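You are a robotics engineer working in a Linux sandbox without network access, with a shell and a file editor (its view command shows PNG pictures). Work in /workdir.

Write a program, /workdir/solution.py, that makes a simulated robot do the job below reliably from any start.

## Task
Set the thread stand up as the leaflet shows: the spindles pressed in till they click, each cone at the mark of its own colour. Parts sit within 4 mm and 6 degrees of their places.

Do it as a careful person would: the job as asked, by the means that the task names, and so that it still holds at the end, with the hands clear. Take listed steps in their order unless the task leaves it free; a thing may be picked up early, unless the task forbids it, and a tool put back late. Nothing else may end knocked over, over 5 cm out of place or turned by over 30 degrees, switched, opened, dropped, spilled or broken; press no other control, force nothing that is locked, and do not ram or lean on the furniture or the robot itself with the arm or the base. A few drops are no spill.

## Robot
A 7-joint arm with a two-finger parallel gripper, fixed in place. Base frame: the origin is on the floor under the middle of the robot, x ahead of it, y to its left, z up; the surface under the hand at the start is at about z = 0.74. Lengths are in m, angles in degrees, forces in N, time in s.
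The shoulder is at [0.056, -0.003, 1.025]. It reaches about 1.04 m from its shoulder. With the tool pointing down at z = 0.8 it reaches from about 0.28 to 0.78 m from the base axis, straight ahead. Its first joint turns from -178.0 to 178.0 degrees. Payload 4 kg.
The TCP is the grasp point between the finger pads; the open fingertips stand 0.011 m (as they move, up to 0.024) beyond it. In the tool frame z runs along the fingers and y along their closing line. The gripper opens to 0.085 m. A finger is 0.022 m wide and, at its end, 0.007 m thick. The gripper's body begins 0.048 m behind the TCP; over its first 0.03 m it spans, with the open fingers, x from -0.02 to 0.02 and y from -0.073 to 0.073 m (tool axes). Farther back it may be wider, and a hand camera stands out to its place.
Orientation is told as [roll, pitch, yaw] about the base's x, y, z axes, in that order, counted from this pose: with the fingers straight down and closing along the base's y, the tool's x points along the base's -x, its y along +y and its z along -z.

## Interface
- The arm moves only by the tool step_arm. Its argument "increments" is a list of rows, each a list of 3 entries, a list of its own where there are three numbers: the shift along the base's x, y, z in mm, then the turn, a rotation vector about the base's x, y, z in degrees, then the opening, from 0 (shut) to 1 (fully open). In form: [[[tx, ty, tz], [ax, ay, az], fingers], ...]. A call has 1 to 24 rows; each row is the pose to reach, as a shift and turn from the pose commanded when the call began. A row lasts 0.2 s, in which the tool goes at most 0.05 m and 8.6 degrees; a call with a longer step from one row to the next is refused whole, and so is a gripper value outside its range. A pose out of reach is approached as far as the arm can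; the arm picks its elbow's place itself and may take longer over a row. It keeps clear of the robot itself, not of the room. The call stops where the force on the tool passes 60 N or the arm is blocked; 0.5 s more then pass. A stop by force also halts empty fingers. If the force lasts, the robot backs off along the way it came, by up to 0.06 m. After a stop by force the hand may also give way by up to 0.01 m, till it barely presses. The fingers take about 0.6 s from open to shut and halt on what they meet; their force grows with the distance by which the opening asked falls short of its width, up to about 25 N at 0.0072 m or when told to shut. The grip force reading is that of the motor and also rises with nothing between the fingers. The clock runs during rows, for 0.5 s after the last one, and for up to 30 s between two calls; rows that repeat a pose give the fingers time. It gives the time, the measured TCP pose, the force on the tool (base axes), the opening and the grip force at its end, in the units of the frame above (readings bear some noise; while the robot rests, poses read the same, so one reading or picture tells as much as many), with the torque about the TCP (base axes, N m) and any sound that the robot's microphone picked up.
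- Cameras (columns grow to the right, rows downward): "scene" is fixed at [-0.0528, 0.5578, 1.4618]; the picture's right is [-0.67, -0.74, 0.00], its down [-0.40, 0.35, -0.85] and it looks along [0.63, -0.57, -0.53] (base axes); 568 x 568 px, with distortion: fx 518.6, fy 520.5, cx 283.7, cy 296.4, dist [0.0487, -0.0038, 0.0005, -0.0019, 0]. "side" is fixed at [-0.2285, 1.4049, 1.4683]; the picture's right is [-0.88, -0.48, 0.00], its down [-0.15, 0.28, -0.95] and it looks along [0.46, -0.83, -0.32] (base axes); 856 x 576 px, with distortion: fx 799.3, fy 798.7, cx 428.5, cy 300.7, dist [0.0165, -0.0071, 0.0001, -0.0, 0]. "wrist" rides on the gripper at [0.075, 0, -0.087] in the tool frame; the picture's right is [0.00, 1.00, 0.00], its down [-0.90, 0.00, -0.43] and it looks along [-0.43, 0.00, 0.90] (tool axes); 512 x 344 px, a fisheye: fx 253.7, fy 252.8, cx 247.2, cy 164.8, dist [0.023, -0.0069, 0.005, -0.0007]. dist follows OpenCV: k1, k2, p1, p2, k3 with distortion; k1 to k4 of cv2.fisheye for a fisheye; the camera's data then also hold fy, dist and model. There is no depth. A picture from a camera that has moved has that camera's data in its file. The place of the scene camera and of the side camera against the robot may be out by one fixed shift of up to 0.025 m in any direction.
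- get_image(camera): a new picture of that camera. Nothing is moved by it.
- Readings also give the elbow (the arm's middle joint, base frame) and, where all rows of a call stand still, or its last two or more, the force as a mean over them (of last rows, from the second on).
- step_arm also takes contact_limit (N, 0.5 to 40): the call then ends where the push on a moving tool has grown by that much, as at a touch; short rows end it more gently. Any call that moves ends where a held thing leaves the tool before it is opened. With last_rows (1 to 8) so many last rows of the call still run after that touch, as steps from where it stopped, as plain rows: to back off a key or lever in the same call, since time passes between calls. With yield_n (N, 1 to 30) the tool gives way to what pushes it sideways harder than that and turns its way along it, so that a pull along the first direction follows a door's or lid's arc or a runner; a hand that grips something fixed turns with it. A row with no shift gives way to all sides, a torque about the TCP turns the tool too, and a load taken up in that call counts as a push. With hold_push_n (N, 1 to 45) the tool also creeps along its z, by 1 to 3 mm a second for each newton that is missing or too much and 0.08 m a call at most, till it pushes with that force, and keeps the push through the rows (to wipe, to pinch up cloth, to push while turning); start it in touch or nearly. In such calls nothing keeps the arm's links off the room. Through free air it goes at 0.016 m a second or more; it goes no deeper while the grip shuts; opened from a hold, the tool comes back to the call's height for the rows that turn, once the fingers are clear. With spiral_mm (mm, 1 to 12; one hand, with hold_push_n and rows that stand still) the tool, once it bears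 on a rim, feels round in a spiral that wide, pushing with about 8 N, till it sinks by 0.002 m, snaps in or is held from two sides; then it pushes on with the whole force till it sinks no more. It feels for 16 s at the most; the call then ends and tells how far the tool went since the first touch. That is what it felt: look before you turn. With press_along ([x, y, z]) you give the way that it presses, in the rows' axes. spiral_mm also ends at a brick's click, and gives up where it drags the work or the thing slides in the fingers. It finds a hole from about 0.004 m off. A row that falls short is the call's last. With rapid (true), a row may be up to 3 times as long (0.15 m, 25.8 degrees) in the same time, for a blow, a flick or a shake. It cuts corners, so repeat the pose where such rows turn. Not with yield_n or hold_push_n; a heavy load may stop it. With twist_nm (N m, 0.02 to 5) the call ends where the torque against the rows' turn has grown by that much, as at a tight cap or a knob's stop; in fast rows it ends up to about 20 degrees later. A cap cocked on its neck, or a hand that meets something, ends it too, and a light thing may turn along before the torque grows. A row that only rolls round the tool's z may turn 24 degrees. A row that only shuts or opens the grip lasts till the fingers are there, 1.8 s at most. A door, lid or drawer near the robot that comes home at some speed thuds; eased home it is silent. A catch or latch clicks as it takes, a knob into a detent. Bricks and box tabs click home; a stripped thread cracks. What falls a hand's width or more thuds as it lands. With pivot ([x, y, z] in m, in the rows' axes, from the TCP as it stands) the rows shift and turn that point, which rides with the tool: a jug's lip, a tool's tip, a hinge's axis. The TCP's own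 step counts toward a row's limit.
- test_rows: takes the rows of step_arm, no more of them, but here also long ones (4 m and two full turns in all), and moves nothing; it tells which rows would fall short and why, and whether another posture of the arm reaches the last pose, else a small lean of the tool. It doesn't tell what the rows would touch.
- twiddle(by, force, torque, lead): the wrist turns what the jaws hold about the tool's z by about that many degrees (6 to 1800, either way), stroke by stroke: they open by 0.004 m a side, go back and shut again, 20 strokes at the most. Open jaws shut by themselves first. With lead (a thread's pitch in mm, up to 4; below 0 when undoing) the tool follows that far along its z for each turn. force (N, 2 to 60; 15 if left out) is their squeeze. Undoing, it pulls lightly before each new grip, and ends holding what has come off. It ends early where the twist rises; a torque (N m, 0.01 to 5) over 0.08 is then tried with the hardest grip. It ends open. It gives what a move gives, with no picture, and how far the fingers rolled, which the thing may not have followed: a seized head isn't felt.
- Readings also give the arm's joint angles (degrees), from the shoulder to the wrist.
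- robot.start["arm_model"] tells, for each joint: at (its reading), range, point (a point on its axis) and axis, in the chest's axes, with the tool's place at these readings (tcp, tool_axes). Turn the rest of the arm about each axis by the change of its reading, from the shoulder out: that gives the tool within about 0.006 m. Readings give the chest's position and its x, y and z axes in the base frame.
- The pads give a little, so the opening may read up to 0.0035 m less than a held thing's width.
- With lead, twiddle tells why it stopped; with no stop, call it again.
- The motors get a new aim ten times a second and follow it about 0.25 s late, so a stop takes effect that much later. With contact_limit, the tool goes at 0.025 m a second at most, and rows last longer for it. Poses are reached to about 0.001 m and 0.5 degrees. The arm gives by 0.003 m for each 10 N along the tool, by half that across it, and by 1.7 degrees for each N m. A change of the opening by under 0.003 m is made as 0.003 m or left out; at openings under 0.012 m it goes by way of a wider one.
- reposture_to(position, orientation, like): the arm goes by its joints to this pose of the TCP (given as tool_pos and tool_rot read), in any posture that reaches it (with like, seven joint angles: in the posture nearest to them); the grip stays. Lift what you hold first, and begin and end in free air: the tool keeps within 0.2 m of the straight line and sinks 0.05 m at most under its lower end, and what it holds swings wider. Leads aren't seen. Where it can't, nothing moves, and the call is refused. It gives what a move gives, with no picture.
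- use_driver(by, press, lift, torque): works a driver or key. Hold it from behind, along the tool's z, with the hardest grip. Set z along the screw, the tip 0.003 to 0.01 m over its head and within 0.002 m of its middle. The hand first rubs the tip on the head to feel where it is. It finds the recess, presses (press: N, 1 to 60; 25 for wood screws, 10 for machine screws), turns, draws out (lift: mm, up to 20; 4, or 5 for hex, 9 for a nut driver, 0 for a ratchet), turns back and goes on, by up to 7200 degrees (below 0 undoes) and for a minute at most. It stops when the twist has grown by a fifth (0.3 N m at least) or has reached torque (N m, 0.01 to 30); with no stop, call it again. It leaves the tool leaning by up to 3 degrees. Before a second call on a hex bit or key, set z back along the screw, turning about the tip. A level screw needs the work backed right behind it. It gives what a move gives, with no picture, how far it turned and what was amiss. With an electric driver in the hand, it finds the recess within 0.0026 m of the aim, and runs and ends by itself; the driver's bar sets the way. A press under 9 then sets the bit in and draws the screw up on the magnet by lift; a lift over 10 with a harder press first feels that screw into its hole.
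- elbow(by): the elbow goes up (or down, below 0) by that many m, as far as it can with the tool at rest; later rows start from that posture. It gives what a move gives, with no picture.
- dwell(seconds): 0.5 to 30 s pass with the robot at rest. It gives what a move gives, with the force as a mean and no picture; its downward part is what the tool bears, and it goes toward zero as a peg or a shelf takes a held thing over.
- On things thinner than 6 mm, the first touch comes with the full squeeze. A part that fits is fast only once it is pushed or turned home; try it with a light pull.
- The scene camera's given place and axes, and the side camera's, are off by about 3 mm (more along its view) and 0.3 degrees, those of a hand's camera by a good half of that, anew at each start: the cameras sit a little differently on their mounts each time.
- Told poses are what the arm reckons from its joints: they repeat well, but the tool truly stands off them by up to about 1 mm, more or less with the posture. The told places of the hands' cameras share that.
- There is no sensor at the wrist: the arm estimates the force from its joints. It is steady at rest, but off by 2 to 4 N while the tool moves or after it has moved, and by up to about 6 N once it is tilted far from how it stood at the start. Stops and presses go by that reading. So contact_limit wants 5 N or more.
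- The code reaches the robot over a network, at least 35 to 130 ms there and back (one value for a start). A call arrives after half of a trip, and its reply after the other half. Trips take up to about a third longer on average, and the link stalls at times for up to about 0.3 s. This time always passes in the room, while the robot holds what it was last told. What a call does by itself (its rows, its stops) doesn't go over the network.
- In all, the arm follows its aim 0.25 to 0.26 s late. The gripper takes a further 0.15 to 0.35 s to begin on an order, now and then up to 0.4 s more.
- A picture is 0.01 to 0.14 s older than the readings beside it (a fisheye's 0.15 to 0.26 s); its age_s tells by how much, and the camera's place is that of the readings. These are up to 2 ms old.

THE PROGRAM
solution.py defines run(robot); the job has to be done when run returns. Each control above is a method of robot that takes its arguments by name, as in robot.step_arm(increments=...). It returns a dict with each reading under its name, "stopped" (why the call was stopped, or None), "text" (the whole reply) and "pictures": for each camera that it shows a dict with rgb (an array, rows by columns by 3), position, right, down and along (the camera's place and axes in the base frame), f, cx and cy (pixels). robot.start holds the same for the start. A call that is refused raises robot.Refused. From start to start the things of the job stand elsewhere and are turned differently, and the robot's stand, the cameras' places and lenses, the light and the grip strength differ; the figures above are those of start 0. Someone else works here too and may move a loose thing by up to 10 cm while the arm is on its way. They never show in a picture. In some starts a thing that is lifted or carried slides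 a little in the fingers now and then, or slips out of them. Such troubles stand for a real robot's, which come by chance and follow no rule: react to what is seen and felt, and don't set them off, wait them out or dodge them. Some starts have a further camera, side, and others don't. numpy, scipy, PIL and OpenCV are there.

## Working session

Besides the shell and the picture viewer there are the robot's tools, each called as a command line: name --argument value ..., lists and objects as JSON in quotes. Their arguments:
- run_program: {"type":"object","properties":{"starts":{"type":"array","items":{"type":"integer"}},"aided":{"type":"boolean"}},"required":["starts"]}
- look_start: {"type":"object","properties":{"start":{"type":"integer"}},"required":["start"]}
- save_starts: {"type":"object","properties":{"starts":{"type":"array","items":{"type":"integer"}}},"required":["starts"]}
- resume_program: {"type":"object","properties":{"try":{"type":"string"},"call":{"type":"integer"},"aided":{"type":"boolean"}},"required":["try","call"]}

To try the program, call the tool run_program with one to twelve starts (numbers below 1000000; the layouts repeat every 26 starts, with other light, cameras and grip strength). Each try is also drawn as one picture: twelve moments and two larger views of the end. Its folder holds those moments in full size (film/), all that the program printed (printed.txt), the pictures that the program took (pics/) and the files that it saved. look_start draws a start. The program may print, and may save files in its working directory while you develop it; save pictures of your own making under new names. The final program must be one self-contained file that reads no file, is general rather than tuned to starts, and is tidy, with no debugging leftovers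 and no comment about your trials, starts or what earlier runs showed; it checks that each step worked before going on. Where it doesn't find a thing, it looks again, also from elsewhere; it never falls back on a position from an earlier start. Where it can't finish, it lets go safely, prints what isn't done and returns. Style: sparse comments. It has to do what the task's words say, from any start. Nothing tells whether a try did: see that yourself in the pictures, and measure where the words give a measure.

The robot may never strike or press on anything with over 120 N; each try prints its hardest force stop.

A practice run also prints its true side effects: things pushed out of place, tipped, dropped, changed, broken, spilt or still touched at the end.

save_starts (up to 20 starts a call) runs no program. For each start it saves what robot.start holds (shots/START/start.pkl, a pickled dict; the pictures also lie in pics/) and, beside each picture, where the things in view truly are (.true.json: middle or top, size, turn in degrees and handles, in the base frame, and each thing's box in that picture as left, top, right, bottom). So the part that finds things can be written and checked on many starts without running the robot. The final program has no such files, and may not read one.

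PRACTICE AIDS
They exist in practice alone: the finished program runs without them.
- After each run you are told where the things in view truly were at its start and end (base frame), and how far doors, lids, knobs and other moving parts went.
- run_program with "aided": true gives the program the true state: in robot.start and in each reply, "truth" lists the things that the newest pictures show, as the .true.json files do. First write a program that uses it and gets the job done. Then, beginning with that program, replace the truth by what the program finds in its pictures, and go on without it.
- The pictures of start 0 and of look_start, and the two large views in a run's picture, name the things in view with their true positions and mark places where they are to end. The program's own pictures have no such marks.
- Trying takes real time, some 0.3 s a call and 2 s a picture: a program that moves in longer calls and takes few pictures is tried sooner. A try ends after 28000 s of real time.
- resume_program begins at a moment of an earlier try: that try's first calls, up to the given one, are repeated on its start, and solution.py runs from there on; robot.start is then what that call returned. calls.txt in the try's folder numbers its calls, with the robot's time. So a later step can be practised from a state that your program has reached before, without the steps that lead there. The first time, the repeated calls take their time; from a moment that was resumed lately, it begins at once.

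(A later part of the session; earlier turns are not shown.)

```bash
cd /workdir && cat src/60_arm.py src/70_planning.py src/75_choices.py
```

```text
SHOULDER = np.array([0.06, 0.0, 1.025])
UPPER_ARM, FOREARM, WRIST = 0.4208, 0.3143, 0.3095
JOINT_LIMITS = np.array([170, 120, 165, 138, 160, 110, 166])
FULL_GAP = 0.085
CAMERA = np.array([0.075, 0.0, -0.087])


class Setback(Exception):
    """A step did not work out, but may be tried again."""


class Missing(Setback):
    """A search of the whole table was in vain."""


def azimuth(p):
    return heading(p - SHOULDER)


def forearm_at(joints):
    upper = rot_z(joints[0]) @ rot_y(joints[1])
    return Pose(SHOULDER + UPPER_ARM * upper[:, 2], upper @ rot_z(-joints[2]) @ rot_y(joints[3]))


def tool_at(joints):
    hand = rot_z(-joints[4]) @ rot_y(joints[5]) @ rot_z(180 - joints[6])
    return forearm_at(joints) @ Pose(FOREARM * UP + WRIST * hand[:, 2], hand)


def joints_for(tool, swivel, flip):
    """Joint angles for a tool pose with the elbow swung aside by swivel degrees, or None."""
    wrist = tool.p - WRIST * tool.axis - SHOULDER
    span = norm(wrist)
    if not 0.26 < span < UPPER_ARM + FOREARM - 0.016:
        return None
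    ahead = wrist / span
    aside = rot_z(heading(ahead)) @ EY
    out = np.cos(np.radians(swivel)) * np.cross(ahead, aside) + np.sin(np.radians(swivel)) * aside
    cosine = (UPPER_ARM ** 2 + span ** 2 - FOREARM ** 2) / (2 * UPPER_ARM * span)
    upper = cosine * ahead + np.sqrt(1 - cosine ** 2) * out
    joints, frame = [], np.eye(3)
    for link, way, sign in ((upper, 1, 1), (wrist - UPPER_ARM * upper, -1, 1), (tool.axis, -1, flip)):
        local = frame.T @ link
        around, bend = heading(sign * local), sign * angle(local, UP)
        joints += [way * around, bend]
        frame = frame @ rot_z(around) @ rot_y(bend)
    joints = np.array(joints + [-heading(frame.T @ -tool.R[:, 0])])
    return joints if (np.abs(joints) < JOINT_LIMITS).all() else None


def posture(tools, near=None):
    """The easiest posture for the first pose from which the others can be reached in a line: its strain and joints."""
    best = (np.inf, None)
    for flip, swivel in itertools.product((1, -1), (0, -15, 15, -30, 30, -50, 50)):
        strain = abs(swivel) / 30 + (flip < 0) / 2
        if strain > best[0]:
            continue
        chain = [joints_for(tool, swivel, flip) for tool in tools]
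        if any(joints is None or np.abs(joints - chain[0]).max() > 70 for joints in chain[:1] + chain):
            continue
        strain += sum(max(0, 20 - abs(joints[5])) / 10 for joints in chain)
        if near is not None:
            strain += np.abs(chain[0] - near).max() / 100
        best = min(best, (strain, chain[0]), key=lambda option: option[0])
    return best


class Arm:
    """The robot's controls, in terms of tool poses."""

    def __init__(self, robot):
        self.robot, self.lens, self.clicked = robot, Lens(), False
        self.note(robot.start)
        self.aim, self.opening = self.tool, self.gap

    def note(self, reply, goal=None):
        R = Rotation.from_euler("xyz", reply["tool_rot"], degrees=True).as_matrix()
        self.tool = Pose(reply["tool_pos"], R @ TOOL_DOWN)
        self.gap, self.joints = reply["finger_gap"], np.array(reply["joint angles"])
        self.stopped = reply.get("stopped") or ""
        self.clicked |= any(word in str(reply.get("heard")) for word in ("snap", "click"))
        miss = np.inf
        if goal and not self.stopped:
            miss = norm(goal.p - self.tool.p) + 0.1 * norm(rotvec(goal.R @ self.tool.R.T))
        self.aim = goal if miss < 0.0018 else self.tool
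        return miss < 0.006

    def move(self, goal, opening=None, step=0.04, rest=1, **options):
        """Goes in a straight line; tells whether the tool got there."""
        self.opening = self.opening if opening is None else opening
        shift, spin = 1000 * (goal.p - self.aim.p), np.degrees(rotvec(goal.R @ self.aim.R.T))
        count = int(np.clip(np.ceil(max(norm(shift) / 1000 / step, norm(spin) / 8)), 1, 24 - rest))
        shares = [min(1, (i + 1) / count) for i in range(count + rest)]
        rows = [[(s * shift).tolist(), (s * spin).tolist(), float(min(1, self.opening / FULL_GAP))] for s in shares]
        return self.note(self.robot.step_arm(increments=rows, **options), goal)

    def fingers(self, opening):
        self.move(self.aim, opening)

    def feel_down(self, force, radius):
        """Presses down and searches in a spiral for a way in."""
        self.move(self.aim, rest=2, hold_push_n=force, spiral_mm=radius, press_along=[0, 0, -1])
        self.aim = self.tool

    def swing(self, goal, joints):
        """Goes by the joints; tells whether the tool got there."""
        angles = Rotation.from_matrix(goal.R @ TOOL_DOWN).as_euler("xyz", degrees=True)
        try:
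            reply = self.robot.reposture_to(position=goal.p.tolist(), orientation=angles.tolist(), like=joints.tolist())
        except self.robot.Refused:
            self.stopped = ""
            return False
        return self.note(reply, goal)

    def look(self):
        return View(self.robot.get_image(camera="wrist")["pictures"]["wrist"], self.lens, self.tool, self.gap)


@functools.lru_cache
def hand_balls(gap):
    """Balls that cover the hand, as rows of centre and radius in the tool frame."""
    pieces = finger_boxes(gap)
    tips, links = (np.vstack([filled(corners) for corners in some]) for some in (pieces[:2], pieces[2:]))
    balls = [(*p, 0) for p in np.vstack(pieces[:2] + [thinned(tips, 0.009)])]
    balls += [(*p, 0.005 * ramp(fingertip(gap) - p[2], 0.02, 0.05)) for p in thinned(links, 0.012)]
    balls += [(0, y, -0.07, 0.023) for y in (-0.03, 0, 0.03)]
    balls += [(0, 0, z, 0.05) for z in np.arange(-0.105, -0.34, -0.03)]
    balls += [(0.08, 0, -0.1, 0.03), (0.05, 0, -0.12, 0.02), (-0.05, 0, -0.11, 0.03)]
    return np.array(balls + [(0.058, y, -0.165, 0.028) for y in (-0.03, 0, 0.03)])


def skin_balls(shape, pose=Pose([0, 0, 0]), radius=0.0):
    return np.column_stack([pose @ shape.skin, np.full(len(shape.skin), radius)])


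FOREARM_BALLS = np.array([(0, 0, z, 0.05) for z in np.linspace(0.1, FOREARM, 6)])


def clearance(balls, tools, things, margins=0.0):
    """The least room between the things and the balls, carried through these tool poses, beyond the margin for each."""
    points = np.vstack([tool @ balls[:, :3] for tool in tools])
    radii = np.add.outer(np.broadcast_to(margins, len(tools)), balls[:, 3]).ravel()
    room = 0.05
    for shape, pose in things:
        near = np.linalg.norm(points - pose @ shape.middle, axis=1) - radii < shape.size + room
        if near.any():
            room = min(room, (shape.distance(pose.inverse() @ points[near]) - radii[near]).min())
    return room


def lowest(balls, tools):
    return min(((tool @ balls[:, :3])[:, 2] - balls[:, 3]).min() for tool in tools)


def farthest(balls, tools):
    return max((np.linalg.norm((tool @ balls[:, :3])[:, :2], axis=1) + balls[:, 3]).max() for tool in tools)


def stance_cost(tool, lift, gap, things):
    """How awkward it is for the hand to come straight down to this pose; infinite where it cannot."""
    strain, joints = posture([tool, tool.shifted(lift * UP)])
    balls = hand_balls(gap)
    if strain == np.inf or lowest(balls[balls[:, 2] < -0.03], [tool]) < TABLE + 0.02:
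        return np.inf
    room = min(clearance(balls, [tool.shifted(z * UP) for z in np.linspace(0, lift, 5)], things),
               clearance(FOREARM_BALLS, [forearm_at(joints)], things) - 0.015)
    return np.inf if room < 0.003 else strain + 300 * max(0, 0.018 - room)


def bearing_cost(tool):
    """The hand works best with its camera on the robot's side."""
    return abs(wrap(heading(tool.R @ EY) - 90 - azimuth(tool.p) - 25)) / 60


def cheapest(options, extra):
    """Of (cost, option) pairs, the one whose cost with extra(option) is least, as such a pair."""
    best = (np.inf, None)
    for cost, option in sorted(options, key=lambda pair: pair[0]):
        if cost >= best[0]:
            break
        best = min(best, (cost + extra(option), option), key=lambda pair: pair[0])
    return best


# heights: where on its axis a part is gripped; bite: how far the fingertips pass that point; lean: of the hand to that axis
Grip = collections.namedtuple("Grip", "heights bite width opening lean")
GRIPS = {"spindle": Grip((0.08, 0.068, 0.052, 0.036), 0.022, 0.009, 0.03, 15),
         "pad": Grip((0.003,), 0.007, 0.0465, 0.066, 20),
         "holder": Grip((0.028,), 0.012, 0.028, 0.048, 15),
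         "cone": Grip((0.07, 0.082), 0.014, 0.045, 0.066, 15),
         "mast": Grip((0.23, 0.125, 0.18), 0.022, 0.012, 0.036, 20),
         "guide": Grip((0.015,), 0.008, 0.024, 0.044, 15)}
Grasp = collections.namedtuple("Grasp", "pose held height lean opening")


def grasps(part):
    """The ways to take a part between the fingers, each with its cost."""
    grip, shape = GRIPS[part.kind], part.shape
    poses = [part.pose]
    if part.kind in ("mast", "pad"):
        poses.append(part.pose @ Pose([0, 0, shape.height], rot_y(180)))
    rolls = {"guide": (0,), "mast": (0, 90, 180, 270)}.get(part.kind, range(0, 360, 10))
    foot = (part.pose @ shape.skin)[:, 2].min()
    floors = [foot + 0.001]
    if part.kind == "pad":
        # the fingertips have to go right down beside a pad; on a peg it has room for them below it
        perched = foot > TABLE + 0.0105 and not -0.0025 < foot - TABLE - PLATE < 0.01
        floors = [foot] + [foot - 0.008] * int(perched)
    for pose, roll, floor in itertools.product(poses, rolls, floors):
        if part.round and pose.tilt > 20:
            pose = Pose(pose.p, rot_z(heading(pose.axis)) @ rot_y(pose.tilt))
        pose = pose @ Pose([0, 0, 0], rot_z(roll))
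        for (rank, height), lean in itertools.product(enumerate(grip.heights), range(-175, 180, 5)):
            R = pose.R @ tool_rotation(0, lean)
            if -R[2, 2] < 0.6 or (part.kind == "guide" and pose.tilt < 45 and not 0 <= lean <= 45):
                continue
            point = pose @ [0, 0, height]
            dip = 0.011 * abs(R[2, 0]) + (grip.width / 2 + 0.007) * abs(R[2, 1])
            bite = min(grip.bite, (point[2] - floor - dip) / -R[2, 2])
            if bite + 0.011 * abs(R[2, 0]) < 0.0015 or (part.kind == "pad" and bite < 0.002):
                continue
            tool = Pose(point - (fingertip(grip.width) - bite) * R[:, 2], R)
            cost = abs(abs(lean) - grip.lean) / 15 + 2 * (lean < 0) + 3 * abs(R[2, 1]) + 150 * (grip.bite - bite)
            sideways = pose.tilt > 45
            cost += abs(rank - (sideways and part.kind != "cone")) + bearing_cost(tool) * (0.3 if sideways else 1)
            cost += 20 * max(0, 0.8 + R[2, 2]) * sideways
            # off its middle, the mast's weight turns it in the fingers
            cost += 80 * norm((point - part.middle)[:2]) * (part.kind == "mast")
            grasp = Grasp(pose, tool.inverse() @ pose, height, lean, grip.opening)
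            yield cost, grasp
            # in a tight spot the fingers open only as far as they must
            yield cost + max(-0.5, 4 - 1.5 * len(part.shunned)), grasp._replace(opening=grip.opening - 0.009)


def route(start, joints, goal, goal_joints, balls, things):
    """Poses with their joints by which the arm can swing to the goal, clear of all things, over the table and fairly low."""
    ends = [(end.p, clearance(balls, [end], things) - 0.002) for end in (start, goal)]
    floor = min(TABLE + 0.05, lowest(balls, [start, goal]) - 0.003)
    bound = max(0.92, farthest(balls, [start, goal]) + 0.01)

    def aside(tool, height, radius):
        out = (tool.p - SHOULDER) * (1, 1, 0)
        return tool.at_height(max(tool.p[2], height)).shifted(-unit(out) * max(0, norm(out) - radius))

    def clear(margin, a, qa, b, qb):
        errors = a.p - tool_at(qa).p, b.p - tool_at(qb).p
        shares = np.linspace(0, 1, int(max(norm(b.p - a.p) / 0.012, np.abs(qb - qa).max() / 4)) + 3)
        tools = [tool_at(qa + s * (qb - qa)).shifted((1 - s) * errors[0] + s * errors[1]) for s in shares]
        # only straight over the ends may the hand be as near to things as it is there
        margins = [min(margin, *[room + 0.4 * norm((tool.p - p)[:2]) for p, room in ends]) for tool in tools]
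        return (lowest(balls, tools) > floor and farthest(balls, tools) < bound
                and clearance(balls, tools, things, margins) > 0
                and clearance(FOREARM_BALLS, [forearm_at(qa + s * (qb - qa)) for s in shares], things) > 0.015)

    low = min(start.p[2], goal.p[2])
    ways = sorted(itertools.product((0, 0.04, 0.08, 0.13, 0.19, 0.26, 0.34), (1, 0.52, 0.42)),
                  key=lambda way: way[0] + (0.06 if way[1] < 1 else 0) + (0.03 if way[1] < 0.5 else 0))
    for margin, (rise, radius) in itertools.product((0.02, 0.012), ways):
        path = [(start, joints)]
        for end, inward in ((start, 1), (start, radius), (goal, radius), (goal, 1)):
            stop = aside(end, low + rise, inward)
            if min(norm(stop.p - path[-1][0].p), norm(stop.p - goal.p)) > 0.01:
                _, q = posture([stop], joints if end is start else goal_joints)
                path += [(stop, q)] if q is not None else []
        path.append((goal, goal_joints))
        if all(clear(margin, *a, *b) for a, b in zip(path, path[1:])):
            return path[1:]
    return None


def headroom(shape, pose, tool, least=0.0):
    """How far the hand has to rise for its fingertips to be above a part."""
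    return max(0.05, least, (pose @ shape.skin)[:, 2].max() - (tool @ [0, 0, fingertip(0)])[2] + 0.018)


def tool_for(held, pose, spin):
    return pose @ Pose([0, 0, 0], rot_z(spin)) @ held.inverse()


def foot_in_view(held):
    """Whether the foot of a part that is held so shows between the fingertips and the picture's upper edge."""
    x, _, z = held.p - CAMERA
    return -28 < np.degrees(np.arctan2(x, z)) < 10


def placement(part, held, pose, rise, things):
    """The easiest way to bring a held part down to a pose: its cost, the turn about the part's axis and the drop left."""
    if part.kind == "mast" and pose.tilt < 45 and not foot_in_view(held):
        return np.inf, None
    spins = {"guide": (0,), "mast": (0, 90, 180, 270)}.get(part.kind, range(0, 360, 10))
    drops = (0.002, 0.005, 0.008, 0.012, 0.018, 0.026) if part.kind == "pad" else (0,)
    if part.kind == "mast" and pose.tilt > 45:
        drops = (0, 0.005, 0.01, 0.018)
    # the camera must not see a pad edge-on
    most_lean = {"pad": 42, "guide": 82}.get(part.kind, 66)
    gap, options = GRIPS[part.kind].opening, []
    for spin, drop in itertools.product(spins, drops):
        tool = tool_for(held, pose.shifted(drop * UP), spin)
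        lean = angle(tool.axis, -UP)
        if lean < most_lean and lowest(hand_balls(gap), [tool]) > TABLE:
            options.append((bearing_cost(tool) + max(0, lean - 35) / 15 + 300 * drop + 3 * abs(tool.R[2, 1]), (spin, drop)))

    def extra(option):
        tool = tool_for(held, pose.shifted(option[1] * UP), option[0])
        return stance_cost(tool, headroom(part.shape, pose, tool, rise), gap, things)

    return cheapest(options, extra)


def parking(part, held, base, things):
    """The best way to set a part down on the bare table for a new grip: its cost and the tool's pose."""
    stances = [(0, 0, 0)] if part.kind in ("pad", "holder", "cone", "guide") else []
    if part.kind == "guide":
        # let go while it stands aslant on its eyes, an overturned guide drops right way up
        stances += [(2 + slant / 20, -slant, toward) for slant in (45, 60, 72) for toward in range(0, 360, 45)]
    elif part.kind != "pad":
        tilt = 96 if part.kind in ("holder", "cone") else 90
        stances += [(cost, tilt, way * toward) for cost, toward in ((2, 90), (3, 120), (3, 60)) for way in (1, -1)]
    spots, options = [base @ [x, y, 0] for x in (-0.14, -0.21) for y in (0, -0.07, 0.07)], []
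    for (cost, tilt, toward), spot in itertools.product(stances, spots):
        pose = resting(part.shape, spot, tilt, azimuth(spot) + toward, TABLE)
        if clearance(skin_balls(part.shape), [pose], things) > 0.03:
            options.append((cost + 4 * norm(spot - spots[0]), pose))
    cost, pose = cheapest(options, lambda pose: placement(part, held, pose, 0, things)[0])
    if pose:
        spin, drop = placement(part, held, pose, 0, things)[1]
        return cost, tool_for(held, pose.shifted(drop * UP), spin)
    balls = np.vstack([hand_balls(GRIPS[part.kind].opening), skin_balls(part.shape, held)])
    tools = [Pose(spot, tool_rotation(azimuth(spot) + 20, 10)) for spot in spots]
    tools = [tool.shifted((TABLE - lowest(balls, [tool])) * UP) for tool in tools]
    return 20, max(tools, key=lambda tool: clearance(balls, [tool], things))


def choose_grasp(part, rise, things, onward):
    """The best grasp, given what the rest will cost with the part held so; None if there is none."""
    known = {}

    def extra(grasp):
        tool, gap = grasp.pose @ grasp.held.inverse(), grasp.opening
        key = grasp.height, grasp.lean, round(grasp.held.p[2] / 0.003)
        if known.get(key) == np.inf:
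            return np.inf
        lift = headroom(part.shape, grasp.pose, tool, rise)
        cost = stance_cost(tool, lift, gap, things)
        way_down = [tool.shifted(z * UP) for z in np.linspace(0, lift, 5)]
        if cost == np.inf or clearance(hand_balls(gap), way_down, [(part.shape, grasp.pose)]) < 0.003:
            return np.inf
        if key not in known:
            known[key] = onward(grasp.held)
        again = sum(2 * (norm(rotvec(tool.R @ other.R.T)) < 0.3) + (norm(tool.p - other.p) < 0.02) for other in part.shunned)
        return cost + known[key] + again

    return cheapest(grasps(part), extra)[1]


def way_out(part, things):
    """How to drag a part from a tight spot to one where it can be gripped: the tool's pose on it and the shift, or None."""
    points, balls, shares = part.pose @ part.shape.skin, skin_balls(part.shape), np.linspace(0, 1, 9)
    top = np.r_[part.middle[:2], points[np.linalg.norm((points - part.middle)[:, :2], axis=1) < 0.02, 2].max()]
    tools = [aimed_at(top, azimuth(top) + turned, lean, fingertip(0))
             for turned in range(-40, 180, 30) for lean in (0, 15, -15)]
    tools = [(stance_cost(tool, 0.04, 0, things), tool) for tool in tools]
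    options = []
    for toward, length in itertools.product(range(0, 360, 15), (0.045, 0.075)):
        shift = rot_z(toward) @ [length, 0, 0]
        rooms = np.array([clearance(balls, [part.pose.shifted(share * shift)], things) for share in shares])
        if rooms.min() > min(0, rooms[0]) - 0.004:
            options.append((10 * length - 500 * np.minimum(rooms, 0.002).mean(), shift))
    for _, shift in sorted(options, key=lambda option: option[0])[:24]:
        moved = copy.copy(part)
        moved.pose = part.pose.shifted(shift)
        stops = np.outer(shares[2::2], shift)
        _, tool = cheapest(tools, lambda tool: max(stance_cost(tool.shifted(stop), 0.04, 0, things) for stop in stops))
        if tool and choose_grasp(moved, 0, things, lambda held: 0):
            return tool, shift
    return None
```

```bash
cd /workdir && cat src/80_bench.py src/85_hand.py
```

```text
Seat = collections.namedtuple("Seat", "kind slot")
# heights of a part's foot over the table where it enters its seat and where it is home, and how far it may stand proud
Levels = collections.namedtuple("Levels", "entry home proud")
LEVELS = {"spindle": Levels(PLATE, 0.006, 0.004), "pad": Levels(0.1, PLATE, 0.015), "holder": Levels(0.1, 0.026, 0.006),
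          "cone": Levels(0.1, 0.026, 0.008), "mast": Levels(SOCKET_TOP, PLATE, 0.008), "guide": Levels(0.27, 0.252, 0.005)}
SEATS = [Seat(kind, slot) for kind in LEVELS for slot in ((None,) if kind in ("mast", "guide") else range(3))]
# in whose edges a lost part is easily seen
DECOYS = {"spindle": ("spindle", "mast", "cone"), "mast": ("spindle", "cone"), "holder": ("holder",)}
# a mast that leans away from the camera half looks like an upright one, and so do the leaflet's lines
MAST_PROOF = 0.35


def stroke(seat):
    return LEVELS[seat.kind].entry - LEVELS[seat.kind].home


class Bench:
    """What is known about the things on the table."""

    def __init__(self):
        self.base = self.leaflet = self.colours = None
        self.parts, self.racks, self.voids, self.backdrop, self.mounted = [], [], [], [], {}

    def unpack(self, base, views):
        self.base, self.colours = base, mark_colours(base, views)
        self.parts = ([Part("cone", cone_shape(colour), colour) for colour in COLOURS]
                      + [Part(kind, shape) for kind, shape in (("holder", HOLDER), ("pad", PAD)) for _ in SLOTS]
                      + [Part("guide", guide_shape(self.colours)), Part("mast", MAST)]
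                      + [Part("spindle", SPINDLE) for _ in SLOTS])

    def things(self, but=None):
        """What the hand has to keep clear of; the fingertips may come nearer to the stand's plate than to the rest."""
        known = [(part.shape, part.pose) for part in self.parts if part is not but]
        known += [(BASE, self.base and self.base.shifted(-0.0025 * UP)), (LEAFLET, self.leaflet)]
        return [(shape, pose) for shape, pose in known + self.racks if pose]

    def screens(self, point, but=None, reach=0.13):
        """The parts that may hide something at this point."""
        return [(part.shape, part.pose) for part in self.parts
                if part.pose and part is not but and norm((part.middle - point)[:2]) < reach]

    def suited(self, seat):
        """The loose parts that belong in a seat."""
        return [part for part in self.parts if part.kind == seat.kind and part not in self.mounted.values()
                and (not part.colour or part.colour == self.colours[seat.slot])]

    def describe(self, seat):
        place = f" at the {self.colours[seat.slot]} mark" if self.colours and seat.slot is not None else ""
        return seat.kind + place

    def entry(self, seat):
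        """The pose of a part that is about to enter its seat."""
        spot = (SOCKET_X, 0) if seat.slot is None else (0, SLOTS[seat.slot])
        return self.base @ Pose([*spot, LEVELS[seat.kind].entry])

    def home(self, seat):
        return self.entry(seat).shifted(-stroke(seat) * UP)

    def in_line(self, part, seat):
        """Whether a part stands upright in or over its seat; the guide's weight leans the mast a little."""
        if not part.pose or part.pose.tilt > (22 if part.kind == "pad" else 10):
            return False
        if part.kind == "guide" and abs(wrap(part.pose.yaw - self.base.yaw)) > 10:
            return False
        off = part.pose.p - self.home(seat).p
        return off[2] > -0.012 and norm(off[:2]) < (0.011 if part.kind == "guide" else 0.007)

    def seated(self, part, seat):
        return self.in_line(part, seat) and part.pose.p[2] - self.home(seat).p[2] < LEVELS[seat.kind].proud

    def move_base(self, pose):
        change, self.base = pose @ self.base.inverse(), pose
        for part in self.mounted.values():
            part.pose = change @ part.pose

    def track_base(self, views, screens=()):
        """Measures the stand again; False if the views show that it is not where it was."""
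        screens = self.screens(self.base.p, reach=0.2) + list(screens)
        for doubt, enough in ((1, 0.25), (4, 0.35)):
            shift, tilt = (0.002 * doubt, 0.002 * doubt, 0.0003), (0.05, 0.05, 0.5 * doubt)
            fit = Fit(BASE, self.base, views, shift, tilt, screens=screens)
            if fit.lengths.max(initial=0) < 250:
                return True
            if fit.support > enough:
                self.move_base(fit.pose.levelled())
                return True
        return False

    def track(self, part, guess, views, shift, tilt, least=0.2):
        """Measures a part near a guess, and forgets its place if it is not there."""
        fit = refit(part, guess, views, shift, tilt, self.screens(guess.p, but=part))
        seen = (fit.proof if len(views) > 1 else fit.support) > least
        part.pose = self.surfaced(part.shape, fit.pose) if seen else None
        part.hint = guess @ part.shape.middle
        return fit

    def surfaced(self, shape, pose):
        """Raises a measured pose that dips into the table or, lying, into the stand's plate."""
        points = pose @ shape.skin
        floor = np.where(self.on_stand(points, 0.007) & (pose.tilt > 45), self.base.p[2] + PLATE, TABLE)
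        return pose.shifted(max(0, (floor - points[:, 2]).max()) * UP)

    def against(self, part):
        """A loose part, other than a rod, that touches this one."""
        balls, barred = skin_balls(part.shape), (part, *self.mounted.values())
        loose = (other for other in self.parts if other.pose and other not in barred and not other.rod)
        return next((other for other in loose if clearance(balls, [part.pose], [(other.shape, other.pose)]) < 0.004), None)

    def taken(self, shape, pose, but=None):
        """Whether a thing of this shape and pose would lie within a known one or under the leaflet."""
        points = pose @ shape.skin
        behind, along, _ = self.leaflet.inverse() @ (pose @ shape.middle)
        if behind > -0.003 and abs(along) < 0.22:
            return True
        inside = np.zeros(len(points), bool)
        for other, place in self.things(but):
            if norm(place @ other.middle - pose @ shape.middle) < other.size + shape.size and other not in RACKS.values():
                inside |= other.distance(place.inverse() @ points) < (-0.001 if other is BASE else 0.004)
        return inside.mean() > 0.4

    def detect(self, views, lost, fallen=True):
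        """Looks through the views for these parts, first as they usually stand, then fallen."""
        for thorough, name in itertools.product({False, fallen}, dict.fromkeys(part.name for part in lost)):
            alike = [part for part in lost if part.name == name and not part.pose]
            if not alike:
                continue
            known = [(part.shape, part.pose) for part in self.parts if part.pose and part.kind in DECOYS.get(name, ())]
            shown = [view.beside(known) for view in views] if known else views
            tries = [(self.lifted(alike[0].shape, pose), *doubt) for pose, *doubt in guesses(alike[0], shown, thorough)]
            tries += [guess for seat in SEATS if seat.kind == alike[0].kind for guess in self.perches(seat, thorough)]
            fits = [self.try_guess(alike[0], shown, *guess) for guess in tries]
            for fit in sorted(filter(None, fits), key=lambda fit: -fit.proof):
                if alike and self.credible(alike[0], fit, thorough):
                    part = alike.pop()
                    part.pose = self.surfaced(part.shape, fit.pose)

    def perches(self, seat, thorough):
        """Guesses at a part that is in its seat or, if thorough, stuck on its way in."""
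        if not thorough:
            return [(self.home(seat), 0.003, 2)]
        stances = [(share, np.eye(3)) for share in (0, 0.3, 0.65, 1)]
        if seat.kind == "pad":
            stances += [(0.95, rot_z(toward) @ rot_y(30)) for toward in range(0, 360, 60)]
        return [(self.home(seat) @ Pose(share * stroke(seat) * UP, R), (0.003, 0.003, 0.012), 6) for share, R in stances]

    def credible(self, part, fit, thorough):
        """Whether a fit shows a real part; where a nearer look has found nothing, it takes more to believe it."""
        middle = fit.pose @ part.shape.middle
        floor = (fit.pose @ part.shape.skin)[:, 2].min() - TABLE
        highest = 0.28 if part.kind == "guide" else 0.11
        least = 0.25 if thorough and not part.colour else 0.2
        aslant = part.kind == "mast" and 10 < fit.pose.tilt < 78
        if aslant or (part.kind == "mast" and part.tries and not thorough):
            least = MAST_PROOF
        if fit.proof < least + 0.1 * self.doubts(part, middle) or not -0.006 < floor < highest:
            return False
        if self.taken(part.shape, fit.pose) or (aslant and not self.propped(part, fit.pose)):
            return False
        # a tray's rim looks like a fallen rod, but it did so at the outset too
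        before = nearest(self.backdrop, middle) if part.rod and fit.pose.tilt > 10 else []
        return not before or fit.proof > 4 * refit(part, fit.pose, before, 0.003, 1.5).proof

    def propped(self, part, pose):
        """Whether a part in this pose leans on a known thing."""
        balls = skin_balls(part.shape)
        heights = (pose @ part.shape.skin)[:, 2]
        return -0.012 < clearance(balls[heights > heights.min() + 0.015], [pose], self.things(part)) < 0.015

    def doubts(self, part, point):
        return sum(name == part.name and norm(place - point) < 0.02 for name, place in self.voids)

    def forget(self, part):
        """Marks a part as having to be looked for, first where it was thought to be."""
        part.hint, part.pose = part.middle, None

    def on_stand(self, points, inset=0.0):
        return BASE.distance((self.base.inverse() @ points) * (1, 1, 0) + PLATE / 2 * UP) < -inset

    def vacate(self, seat):
        part = self.mounted.pop(seat)
        part.hint, part.pose = self.home(seat) @ part.shape.middle, None

    def lifted(self, shape, pose):
        """Raises a guess that was made for the table where the stand's plate lies under it."""
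        return pose.shifted((PLATE - 0.003) * UP) if self.on_stand(pose @ shape.middle) else pose

    def try_guess(self, part, views, guess, shift, tilt):
        middle = guess @ part.shape.middle
        if self.taken(part.shape, guess):
            return None
        near = nearest([view for view in views if view.sees(middle)[0]], middle)
        return refit(part, guess, near, shift, tilt, self.screens(middle)) if len(near) > 1 else None

    def note_outset(self, views):
        """Keeps how the table looks without the parts; spindles and mast that stand at the outset do so in racks."""
        if all(part.pose for part in self.parts):
            self.backdrop = [view.beside([(part.shape, part.pose) for part in self.parts]) for view in views]
        for kind, rack in RACKS.items():
            poses = [part.pose for part in self.parts if part.kind == kind and part.pose and part.pose.tilt < 5]
            for pose in poses:
                row = max((other.p - pose.p for other in poses), key=norm)
                self.racks.append((rack, Pose(pose.p, rot_z(heading(row) + 90 if row.any() else pose.yaw))))


class Hand:
    """The arm with what it carries, moving clear of the things on the bench."""

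    def __init__(self, robot, bench):
        self.arm, self.bench = Arm(robot), bench
        self.part = self.held = self.gripped = self.pivot = self.grip_gap = None

    def balls(self):
        balls = hand_balls(round(self.arm.gap, 3))
        return np.vstack([balls, skin_balls(self.part.shape, self.held, 0.003)]) if self.part else balls

    def room(self, tool):
        return clearance(self.balls(), [tool], self.bench.things())

    def load(self):
        return [(self.part.shape, self.arm.tool @ self.held)] if self.part else []

    def persist(self, move):
        """Makes a move; if it is stopped for a lost grip that turns out to hold, goes on."""
        for _ in range(4):
            if move():
                return True
            if not self.part or "left the tool" not in self.arm.stopped:
                break
            self.arm.move(self.arm.aim)
            self.look()
        return False

    def move(self, goal, **options):
        return self.persist(lambda: self.arm.move(goal, **options))

    def lower(self, height, force=6):
        """Goes straight down until something is felt; tells how far short it ended."""
        for _ in range(2):
            self.move(self.arm.aim.at_height(height), contact_limit=force)
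            if self.arm.tool.p[2] - height < 0.0045:
                break
        return self.arm.tool.p[2] - height

    def go(self, goal, joints=None):
        """Takes a clear way to a pose in free air; tells whether it got there."""
        arm = self.arm
        joints = posture([goal], arm.joints)[1] if joints is None else joints
        if joints is None or self.room(goal) < 0.003:
            return False
        for _ in range(2):
            path = route(arm.aim, arm.joints, goal, joints, self.balls(), self.bench.things())
            if path and all(self.leg(*stop) for stop in path):
                return True
            if not path or arm.stopped:
                break
        return False

    def go_above(self, tool, height):
        """Goes to a height over a pose, in a posture from which the hand can come straight down."""
        above = tool.shifted(height * UP)
        return self.go(above, posture([above, tool], self.arm.joints)[1])

    def leg(self, goal, joints):
        """One stretch of a way, straight in the joints; a long one is taken in halves."""
        arm = self.arm
        span = np.abs(joints - arm.joints).max()
        if span < 20 and norm(goal.p - arm.aim.p) < 0.09:
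            return self.move(goal, step=0.025)
        if span < 70 and self.persist(lambda: arm.swing(goal, joints)):
            return True
        if span < 70 and arm.stopped:
            return False
        if span < 12:
            return self.move(goal, step=0.025)
        halfway = (arm.joints + joints) / 2
        nearer = self.leg(tool_at(halfway), halfway) and np.abs(joints - arm.joints).max() < 0.8 * span
        return nearer and self.leg(goal, joints)

    def look(self):
        """Takes a picture, and checks in it how a carried part sits in the fingers."""
        view = self.arm.look()
        if self.part and not self.see_load(view):
            part, self.part = self.part, None
            part.hint = (self.arm.tool @ self.held) @ part.shape.middle
            self.arm.fingers(GRIPS[part.kind].opening)
            raise Setback(f"the {part.name} slipped from the fingers")
        return view

    def see_load(self, view):
        """Measures how the carried part has slid or swung; False if it is no longer between the fingers."""
        if self.arm.gap < 0.004:
            return False
        shape = {"pad": PINCHED_PAD, "mast": HELD_MAST}.get(self.part.kind, self.part.shape)
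        closing, last = view.tool.R @ EY, view.tool @ self.held
        between = view.tool @ [(x, 0, fingertip(view.gap) - z)
                               for x in (-0.009, 0, 0.009) for z in np.arange(0, 0.036, 0.003)]

        def fit_from(held, doubt, swing):
            pose = view.tool @ held
            axes = np.column_stack([np.cross(closing, pose.axis), closing, pose.axis])
            shift, tilt = (0.0008 * doubt, 0.0004, 0.004 * doubt), (0.4, swing, 0.01)
            fit = Fit(shape, pose, [view], shift, tilt, axes, view.tool @ self.pivot)
            fit.support *= shape.distance(fit.pose.inverse() @ between).min() < 0.002
            return fit

        fit = fit_from(self.gripped, 1, 0.5 if shape is HELD_MAST else 2.5)
        slid = [self.gripped @ Pose(by * UP) for by in ((0, -0.015, -0.03, 0.015) if self.part.rod else (0,))]
        if fit.support < 0.3:
            swung = [Pose(self.pivot, rot_y(a)) @ held.shifted(-self.pivot) for held in slid for a in range(-60, 61, 15)]
            others, margin = [fit_from(held, 3, 7) for held in swung + [self.held]], 0.1
        else:
            others, margin = [fit] + [fit_from(held, 1, 2) for held in slid], 0.045
        other = max(others, key=lambda fit: fit.support - 0.003 * angle(fit.pose.axis, last.axis))
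        if other.support > max(0.2, fit.support + margin):
            fit, self.gripped = other, view.tool.inverse() @ other.pose
        if fit.support > 0.15:
            self.held = view.tool.inverse() @ fit.pose
        return fit.support > 0.15 or (self.part.kind != "pad" and abs(self.arm.gap - self.grip_gap) < 0.003)

    def peek(self, tool):
        """A picture from beside a tool pose, to give depth to the one taken from the pose itself."""
        side, back = tool.R @ EY, -rot_z(azimuth(tool.p)) @ EX
        for (z, x), way in itertools.product(((0.025, 0), (0, 0), (0.025, 0.04)), (1, -1)):
            goal = tool.shifted(way * 0.04 * side + z * UP + x * back)
            if self.room(goal) > 0.012 and self.go(goal):
                return [self.look()]
        return []

    def pinch(self, width):
        """Gives felt a light squeeze, to just this width."""
        for _ in range(3):
            self.arm.fingers(width + 0.008)
            self.arm.fingers(width)
            if abs(self.arm.gap - width) < 0.0012:
                return

    def take(self, part, grasp):
        """Shuts the fingers on a part that stands between them."""
        grip, point = GRIPS[part.kind], grasp.height * UP
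        if part.kind == "pad":
            self.pinch(grip.width)
        else:
            self.arm.fingers(0)
        if not 0.7 * grip.width < self.arm.gap < 1.3 * grip.width:
            self.arm.fingers(grasp.opening)
            raise Setback(f"the fingers missed the {part.name}")
        seen = self.arm.tool.inverse() @ (grasp.pose @ point)
        self.held = self.gripped = grasp.held.shifted((seen - grasp.held @ point) * (1, 0, 1))
        self.part, self.pivot, self.grip_gap, part.pose = part, self.held @ point, self.arm.gap, None

    def lift(self, height):
        """Raises what was just taken; on the stand gently, so that a part that is fast does not take the stand along."""
        start, name = self.arm.aim, self.part.name
        gently = dict(contact_limit=8) if self.bench.on_stand((start @ self.held).p) else {}
        if not self.move(start.shifted(height * UP), step=0.015, **gently) and self.arm.stopped:
            self.move(start)
            self.release()
            raise Setback(f"the {name} does not come free")
        self.look()

    def release(self, rise=0.0):
        """Lets go and draws straight up."""
        part, self.part = self.part, None
        part.pose = self.arm.tool @ self.held
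        self.arm.fingers(GRIPS[part.kind].opening)
        self.arm.move(self.arm.aim.shifted(headroom(part.shape, part.pose, self.arm.tool, rise) * UP), step=0.02)

    def withdraw(self):
        """Draws straight up into free air."""
        if self.arm.tool.p[2] < TABLE + 0.32:
            goals = [self.arm.aim.shifted(rise * UP) for rise in (0.04, 0.07, 0.11)]
            self.arm.move(next((goal for goal in goals if self.room(goal) > 0.015), goals[-1]), step=0.02)

    def press(self, point, forces):
        """Presses straight down on a point with the shut fingertips, with one force after the other till it clicks."""
        arm = self.arm
        tools = [aimed_at(point, azimuth(point) + turned, 0, fingertip(0) + 0.03) for turned in (25, 70, 115, -25)]
        tool = min(tools, key=lambda tool: posture([tool, tool.shifted(-0.04 * UP)], arm.joints)[0])
        if not self.go(tool):
            raise Setback("there is no way to press from above")
        arm.fingers(0)
        self.lower(tool.p[2] - 0.032)
        for force in forces:
            if not arm.clicked:
                arm.move(arm.aim, rest=8, hold_push_n=force)
        arm.move(tool.shifted(0.01 * UP))
        arm.fingers(0.04)

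    def drag(self, tool, shift):
        """Bears lightly on what lies under the shut fingertips at this pose, and draws it along."""
        arm = self.arm
        arm.fingers(0)
        if self.go_above(tool, 0.04) and 0.0025 < self.lower(tool.p[2] - 0.006) < 0.015:
            arm.move(arm.aim.shifted(shift), step=0.004, hold_push_n=6, press_along=[0, 0, -1])
```

```bash
cd /workdir && cat src/90_job.py; cat dev/x_topple.py
```

```text
HOVER = 0.025


class Job:
    def __init__(self, robot):
        self.bench = Bench()
        self.hand = Hand(robot, self.bench)
        self.arm, self.misses = self.hand.arm, 0
        self.hitches = Setback, robot.Refused, ValueError, cv2.error

    def lost(self):
        return [part for part in self.bench.parts if not part.pose and part is not self.hand.part]

    def look_from(self, tools):
        return [self.hand.look() for tool in tools if self.hand.go(tool)]

    def survey(self, radius):
        """Pictures of the whole table from above."""
        if not self.bench.base and self.arm.tool.p[2] < TABLE + 0.32:
            self.arm.move(self.arm.aim.at_height(TABLE + 0.34))
        bearings = sorted((-62, -42, -22, 0, 20, 40), reverse=azimuth(self.arm.tool.p) > -10)
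        return self.look_from([Pose(SHOULDER + rot_z(b) @ [radius, 0, 0], tool_rotation(b + 15, 12)).at_height(TABLE + 0.33)
                               for b in bearings])

    def look_over(self, place):
        """Nearer pictures of one patch of the table."""
        point, views = np.array([*place[:2], TABLE]), []
        distances = (0.34,) if any(part.kind == "mast" for part in self.lost()) else (0.21, 0.27, 0.34)
        for aside, lean in ((-0.06, 15), (0, 0), (0.06, 15)):
            spot = point + rot_z(azimuth(point)) @ [0, aside, 0]
            tools = (aimed_at(spot, azimuth(point) + 20, lean + more, d) for d in distances for more in (0, 15, 30, -15))
            if any(self.hand.go(tool) for tool in tools):
                views.append(self.hand.look())
        return views

    def find_stand(self):
        """Finds the stand, wherever it is now, and gives the pictures taken for that."""
        views, bench = [], self.bench
        for radius in (0.46, 0.36, 0.54):
            views += self.survey(radius)
            if views and not bench.base:
                self.arm.lens.whiten(views)
            if bench.base and bench.track_base(views, self.hand.load()):
                return views
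            base = find_base(views, self.hand.load())
            if base and not bench.base:
                bench.unpack(base, views)
            if base:
                bench.move_base(base)
                return views
        raise Missing("the stand is nowhere to be seen")

    def calibrate(self, views):
        """Finds the camera's true seat on the hand from how the stand looks in these views."""
        fit = Fit(BASE, self.bench.base, views, (0.004, 0.004, 0.0005), (0.1, 0.1, 1), lens=self.arm.lens, rounds=4)
        self.bench.move_base(fit.pose.levelled())
        for view in views:
            view.refresh()

    def get_bearings(self):
        bench = self.bench
        self.arm.fingers(FULL_GAP)
        views = self.find_stand()
        self.calibrate(views)
        bench.leaflet = find_leaflet(bench.base, views)
        bench.detect(views, self.lost(), fallen=False)
        hole = bench.base @ (PLATE * UP)
        stances = (20, 0, 0.16), (20, 35, 0.1), (20, 0, 0.08), (95, 10, 0.08), (170, -25, 0.09), (170, 0, 0.15)
        near = self.look_from([aimed_at(hole, azimuth(hole) + turned, lean, distance) for turned, lean, distance in stances])
        self.calibrate(views + near)
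        for part in bench.parts:
            part.pose = None
        bench.detect(views + near[:1], self.lost())
        for part in self.lost():
            with contextlib.suppress(Setback):
                self.search(part)
        bench.note_outset(views + near[:1])

    def search(self, part):
        """Looks for a lost part or its like: where it was last, then over the whole table, then patch by patch."""
        if part.pose:
            return
        self.arm.fingers(FULL_GAP)
        patches = [np.array([x, y]) for y in np.arange(-0.55 - 0.1 * (self.misses % 2), 0.5, 0.2) for x in (0.3, 0.48, 0.68)]
        if part.hint is None:
            part.hint = next((other.middle for other in self.bench.parts if other.kind == part.kind and other.pose), None)
        if part.hint is not None:
            patches = [part.hint, None] + sorted(patches, key=lambda patch: norm(patch - part.hint[:2]))
        for place in patches + [None]:
            views = self.find_stand() if place is None else self.look_over(place)
            self.bench.detect(views, self.lost())
            if part.pose:
                return
            if place is not None and place is part.hint and not self.bench.doubts(part, place):
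                self.bench.voids.append((part.name, place))
        self.misses, self.bench.backdrop, self.bench.voids = self.misses + 1, [], []
        raise Missing(f"the {part.name} is nowhere to be seen")

    def plan_grasp(self, part, seat, rise):
        """A grasp that leads straight to the seat or, failing that, to a spot where the part can be taken anew."""
        bench, things = self.bench, self.bench.things(but=part)
        sequels = (lambda held: placement(part, held, bench.home(seat), stroke(seat) + HOVER, things)[0],
                   lambda held: parking(part, held, bench.base, things)[0])
        # the racks are known only roughly, so at need the hand feels its way down beside them
        certain = [thing for thing in things if thing not in bench.racks]
        for obstacles, onward in itertools.product((things, certain), sequels):
            grasp = choose_grasp(part, rise, obstacles, onward)
            if grasp:
                return grasp
        part.cramped += 1
        way = part.cramped > 1 and not part.rod and not bench.in_line(part, seat) and way_out(part, things)
        if way:
            self.hand.drag(*way)
        bench.forget(part)
        raise Setback(f"the {part.name} cannot be gripped where it is")

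    def sight(self, part, grasp, views, shift, tilt):
        """Measures a part again; gives the grasp moved along with it."""
        before = part.pose
        fit = self.bench.track(part, before, views, shift, tilt)
        unseen = not part.pose or (fit.by_view[-1] < 0.08 and fit.lengths[-1] > 60)
        if unseen or (part.rod and self.bench.taken(part.shape, part.pose, but=part)):
            part.pose = None
            self.bench.voids.append((part.name, part.hint))
            raise Setback(f"the {part.name} is not where it was seen")
        return grasp._replace(pose=part.pose @ before.inverse() @ grasp.pose)

    def pick(self, part, seat):
        hand, arm = self.hand, self.arm
        rise = self.bench.entry(seat).p[2] + HOVER - part.pose.p[2] if self.bench.in_line(part, seat) else 0
        for _ in range(4):
            planned = self.plan_grasp(part, seat, rise)
            arm.fingers(planned.opening)
            tool = planned.pose @ planned.held.inverse()
            lift = headroom(part.shape, planned.pose, tool, rise) * UP
            views = hand.peek(tool.shifted(lift))
            if not hand.go_above(tool, lift[2]):
                part.shunned.append(tool)
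                self.bench.forget(part)
                raise Setback(f"there is no way to the {part.name}")
            views.append(hand.look())
            grasp = self.sight(part, planned, views, 0.004, 3 if part.pose.tilt < 10 else 6)
            change = planned.pose.inverse() @ grasp.pose
            if norm(change @ part.shape.middle - part.shape.middle) < 0.006 and norm(rotvec(change.R)) < 0.1:
                break
        tool = grasp.pose @ grasp.held.inverse()
        hand.move(tool.shifted(lift))
        part.shunned.append(tool)
        lying = part.pose.tilt > 45
        short = hand.lower(tool.p[2] - 0.004 * (lying and part.rod), 8)
        if arm.tool.p[2] - tool.p[2] > (0.009 if lying else 0.004):
            raise Setback(f"the way down to the {part.name} is blocked")
        if lying and (arm.stopped or short > 0.002):
            hand.move(arm.aim.shifted(0.002 * UP))
        grasp = self.sight(part, grasp, views + [hand.look()], 0.0015, 1.5)
        tool = grasp.pose @ grasp.held.inverse()
        amiss = (tool.p - arm.tool.p) * (1, 1, part.kind == "pad")
        if norm(amiss) > 0.0012:
            hand.move(arm.aim.shifted(amiss))
        hand.take(part, grasp)
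        hand.lift(lift[2])
        part.shunned.pop()

    def park(self):
        """Sets the carried part down on the bare table."""
        hand, part = self.hand, self.hand.part
        _, tool = parking(part, hand.held, self.bench.base, self.bench.things())
        if not hand.go_above(tool, 0.04):
            raise Setback(f"there is no way to set the {part.name} down")
        hand.look()
        hand.lower(tool.p[2] - 0.003)
        hand.release()
        if part.kind == "guide":
            self.bench.forget(part)

    def make_room(self, part, other):
        """Sets another part, which lies against this one, down a little way off."""
        hand, arm, bench, height = self.hand, self.arm, self.bench, other.middle[2]
        self.pick(other, next(seat for seat in self.open_seats() if other in bench.suited(seat)))
        drop = (arm.tool @ hand.held @ other.shape.middle)[2] - height
        goals = [arm.aim.shifted(rot_z(toward) @ [0.035, 0, 0]) for toward in range(0, 360, 30)]
        goal = max(goals, key=lambda goal: min(hand.room(goal.shifted(-share * drop * UP)) for share in (0, 0.5, 1)))
        bench.forget(part)
        hand.move(goal, step=0.015)
        hand.lower(goal.p[2] - drop - 0.003)
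        hand.release()
        bench.forget(other)

    def insert(self, seat):
        """Brings the carried part over its seat and lowers it in; False if it needs a new grip for that."""
        hand, arm, bench, depth = self.hand, self.arm, self.bench, stroke(seat)

        def tool(height):
            return tool_for(hand.held, bench.entry(seat).shifted(height * UP), spin)

        for _ in range(5):
            _, way = placement(hand.part, hand.held, bench.home(seat), depth + HOVER, bench.things())
            if not way:
                return False
            (spin, drop), views = way, []
            if not hand.go_above(tool(drop - depth), HOVER + depth - drop):
                raise Setback(f"there is no way to the place of the {bench.describe(seat)}")
            for height in (0.006, 0.004):
                views.append(hand.look())
                if not bench.track_base(views, hand.load()):
                    self.find_stand()
                    break
                if norm(rotvec(tool(0).R @ arm.tool.R.T)) > 0.12:
                    break
                hand.move(tool(height), step=0.01)
            else:
                top, bottom = tool(0).p[2], tool(drop - depth).p[2]
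                if self.thread(top, bottom) if seat.kind == "pad" else self.sink(seat, bottom):
                    return True
                hand.move(arm.aim.at_height(tool(HOVER).p[2]), step=0.015)
        raise Setback(f"the {bench.describe(seat)} does not go in")

    def thread(self, top, bottom):
        """Works a pad onto its spindle; one that bears on the tip tilts in the fingers, away from where it has to go."""
        hand, arm = self.hand, self.arm
        pad = arm.tool @ hand.held
        for depth in (0.003, 0.005, 0.008, 0.013):
            aside = -0.0008 * unit(pad.axis * (1, 1, 0)) * (pad.tilt > 6 and depth < 0.01)
            hand.move(arm.aim.shifted(aside).at_height(top - depth), step=0.002)
            hand.look()
            pad = arm.tool @ hand.held
            if pad.tilt > 22:
                return False
        if pad.p[2] > self.bench.base.p[2] + LEVELS["pad"].entry - 0.007:
            return False
        hand.lower(bottom, 10)
        return True

    def sink(self, seat, height):
        """Lowers a part from the mouth of its seat, feeling for the way in if it bears on the rim."""
        hand, arm = self.hand, self.arm
        arm.clicked = False
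        if seat.kind in ("mast", "guide"):
            return self.peck(height)
        if hand.lower(height - 0.002) > 0.007:
            arm.feel_down(10, 4)
            if hand.lower(height - 0.002) > 0.007 and not arm.clicked:
                return False
        if seat.kind == "spindle" and not arm.clicked:
            arm.move(arm.aim.shifted(-0.008 * UP), contact_limit=20)
        return True

    def peck(self, height):
        """Tries spots around the aim one by one, as the mast would only swing along with a rubbing search."""
        hand, mouth = self.hand, self.arm.aim
        closing = mouth.R @ EY
        for ahead, aside in ((0, 0), (2, 0), (-2, 0), (0, 2), (0, -2), (4, 0), (-4, 0), (6, 0), (-6, 0)):
            if ahead or aside:
                hand.move(self.arm.aim.at_height(mouth.p[2]))
                hand.move(mouth.shifted((ahead * np.cross(closing, UP) + aside * closing) / 1000))
            if hand.lower(height - 0.003) < 0.014:
                return True
        return False

    def measure(self, part, seat):
        """Looks how a part that was let go sits in its seat; twice if need be, as it may still be sliding down."""
        bench, left, least = self.bench, part.pose, MAST_PROOF if part.kind == "mast" else 0.2
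        if part.kind == "spindle" and self.arm.clicked:
            part.pose = bench.home(seat)
            return
        for _ in range(2):
            views = [self.hand.look()] + self.hand.peek(self.arm.aim)
            bench.track_base(views)
            bench.track(part, Pose(bench.home(seat).p, align(left.axis, UP) @ left.R), views, 0.002, 2, least)
            if not part.pose:
                bench.track(part, left, views, 0.008, 8, least)
            if bench.seated(part, seat):
                return

    def mount(self, part, seat):
        hand, arm, bench = self.hand, self.arm, self.bench
        arm.clicked = False
        if not bench.seated(part, seat):
            self.pick(part, seat)
            if not self.insert(seat):
                self.park()
                return
            hand.release(stroke(seat) + HOVER)
            self.measure(part, seat)
        if bench.in_line(part, seat):
            top = part.pose @ (part.shape.height * UP)
            if part.kind == "spindle" and not arm.clicked:
                hand.press(top, (20, 32, 45))
                self.measure(part, seat)
                if not arm.clicked and part.tries < 3:
                    raise Setback(f"the {bench.describe(seat)} did not click")
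            elif part.kind == "guide" and not bench.seated(part, seat):
                hand.press(top, (12,))
                self.measure(part, seat)
        if not bench.seated(part, seat):
            if part.kind == "guide" and part.tries > 1 and not bench.in_line(part, seat):
                bench.vacate(Seat("mast", None))
            raise Setback(f"the {bench.describe(seat)} does not sit right")
        bench.mounted[seat] = part

    def open_seats(self):
        return [seat for seat in SEATS if seat not in self.bench.mounted]

    def urgency(self, part, seat):
        """First what is in its seat or lies on the stand, then what gave least trouble, then the nearest part."""
        bench = self.bench
        return (not bench.in_line(part, seat), part.tries - 3 * bench.on_stand(part.middle),
                round(norm(part.pose.p - bench.base.p), 3), -norm(part.pose.p - bench.home(seat).p))

    def mount_next(self, kind):
        bench = self.bench
        if self.hand.part:
            self.park()
        for part in self.lost():
            if part.kind == kind:
                self.search(part)
        pairs = [(part, seat) for seat in self.open_seats() if seat.kind == kind for part in bench.suited(seat)]
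        part, seat = min(pairs, key=lambda pair: self.urgency(*pair))
        part.tries += 1
        awkward = part.cramped + len(part.shunned) > 1 or (part.rod and part.pose.tilt > 45)
        other = awkward and part.tries % 2 == 0 and bench.against(part)
        if other:
            self.make_room(part, other)
        else:
            self.mount(part, seat)

    def inspect(self):
        """Looks at the finished stand from the front, and frees the seats whose parts are not in them."""
        bench = self.bench
        self.arm.fingers(FULL_GAP)
        spots = [bench.base @ [0, y, 0.15] for y in (-0.06, 0.06, 0)]
        views = self.look_from([aimed_at(spot, azimuth(spot) + 15, 35, 0.24) for spot in spots])
        bench.track_base(views)
        for seat in SEATS:
            if views and seat.kind in ("cone", "guide"):
                part = bench.mounted[seat]
                bench.track(part, part.pose, views, 0.002, 2)
                if not bench.seated(part, seat):
                    bench.vacate(seat)
        if Seat("guide", None) not in bench.mounted:
            bench.vacate(Seat("mast", None))

    def assemble(self):
        """Takes the leaflet's steps in order, trying each again after a setback."""
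        self.get_bearings()
        spare = collections.Counter({kind: 22 for kind in LEVELS})
        while self.open_seats():
            kind = self.open_seats()[0].kind
            spare[kind] -= 1
            try:
                self.mount_next(kind)
            except self.hitches as hitch:
                spare[kind] -= 6 * isinstance(hitch, Missing)
                if spare[kind] <= 0:
                    raise
                print(f"Trying again: {hitch}.")
                self.hand.withdraw()
            if not self.open_seats():
                self.inspect()
            if spare[kind] < 0:
                return

    def let_go(self):
        """Sets down what is still carried and takes the hand clear."""
        with contextlib.suppress(*self.hitches):
            self.hand.withdraw()
            if self.hand.part:
                self.park()
        if self.hand.part:
            self.hand.lower(TABLE + 0.02)
            self.hand.release()
        self.hand.withdraw()


def run(robot):
    job = Job(robot)
    try:
        job.assemble()
    except job.hitches as hitch:
        print(f"Giving up: {hitch}.")
    job.let_go()
    undone = [job.bench.describe(seat) for seat in job.open_seats()]
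    print("Not done: " + ", ".join(undone) + "." if undone else "The thread stand is set up.")

# practice only: the mast is dropped aslant on its way, several times a try
_D.cap=1500; _VIRTUAL=True; _CYCLES=3; _leg=Hand.leg; _S=dict(armed=True,cycles=0)
def _virtual(job,r):
    B=job.bench
    for seat in SEATS[:12]:
        p=B.suited(seat)[0]
        if p.pose: B.racks.append((p.shape,p.pose))
        p.pose=B.home(seat); B.mounted[seat]=p
if _VIRTUAL: _wrap(Job,'get_bearings',_virtual)
def _topple(H):
    A=H.arm; B=H.bench; rng=np.random.default_rng(int(abs(A.tool.p.sum())*1e5)+_S['cycles'])
    for _ in range(60):
        foot=B.base@[rng.uniform(-.02,.09),rng.uniform(-.3,-.05),rng.uniform(.055,.08)]
        R=turn(rot_z(rng.uniform(0,360))@EX*np.radians(rng.uniform(6,14)))
        tool=Pose(foot,R@(A.tool@H.held).R)@H.held.inverse()
        if H.room(tool)>0.015 and H.go(tool): break
    _log('!! TEST DROP mast',_f(A.tool.p)); _D.short.append('testdrop'); A.fingers(0.06); A.move(A.aim.shifted(.05*UP)); A.fingers(0); H.look()
_insert=Job.insert
def _dinsert(job,seat):
    if seat.kind=='mast' and _S['armed']: _S['armed']=False; _topple(job.hand)
    return _insert(job,seat)
Job.insert=_dinsert
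_mount=Job.mount
def _dmount(job,part,seat):
    _mount(job,part,seat)
    if seat.kind=='mast' and seat in job.bench.mounted and not _S['armed']:
        _S['cycles']+=1; print('cycle',_S['cycles'],'t',_D.clock,_err(part,part.pose))
        if _S['cycles']<_CYCLES:
            _S['armed']=True; del job.bench.mounted[seat]; part.tries=part.cramped=0; part.shunned=[]; job.pick(part,seat); job.insert(seat)
Job.mount=_dmount
```

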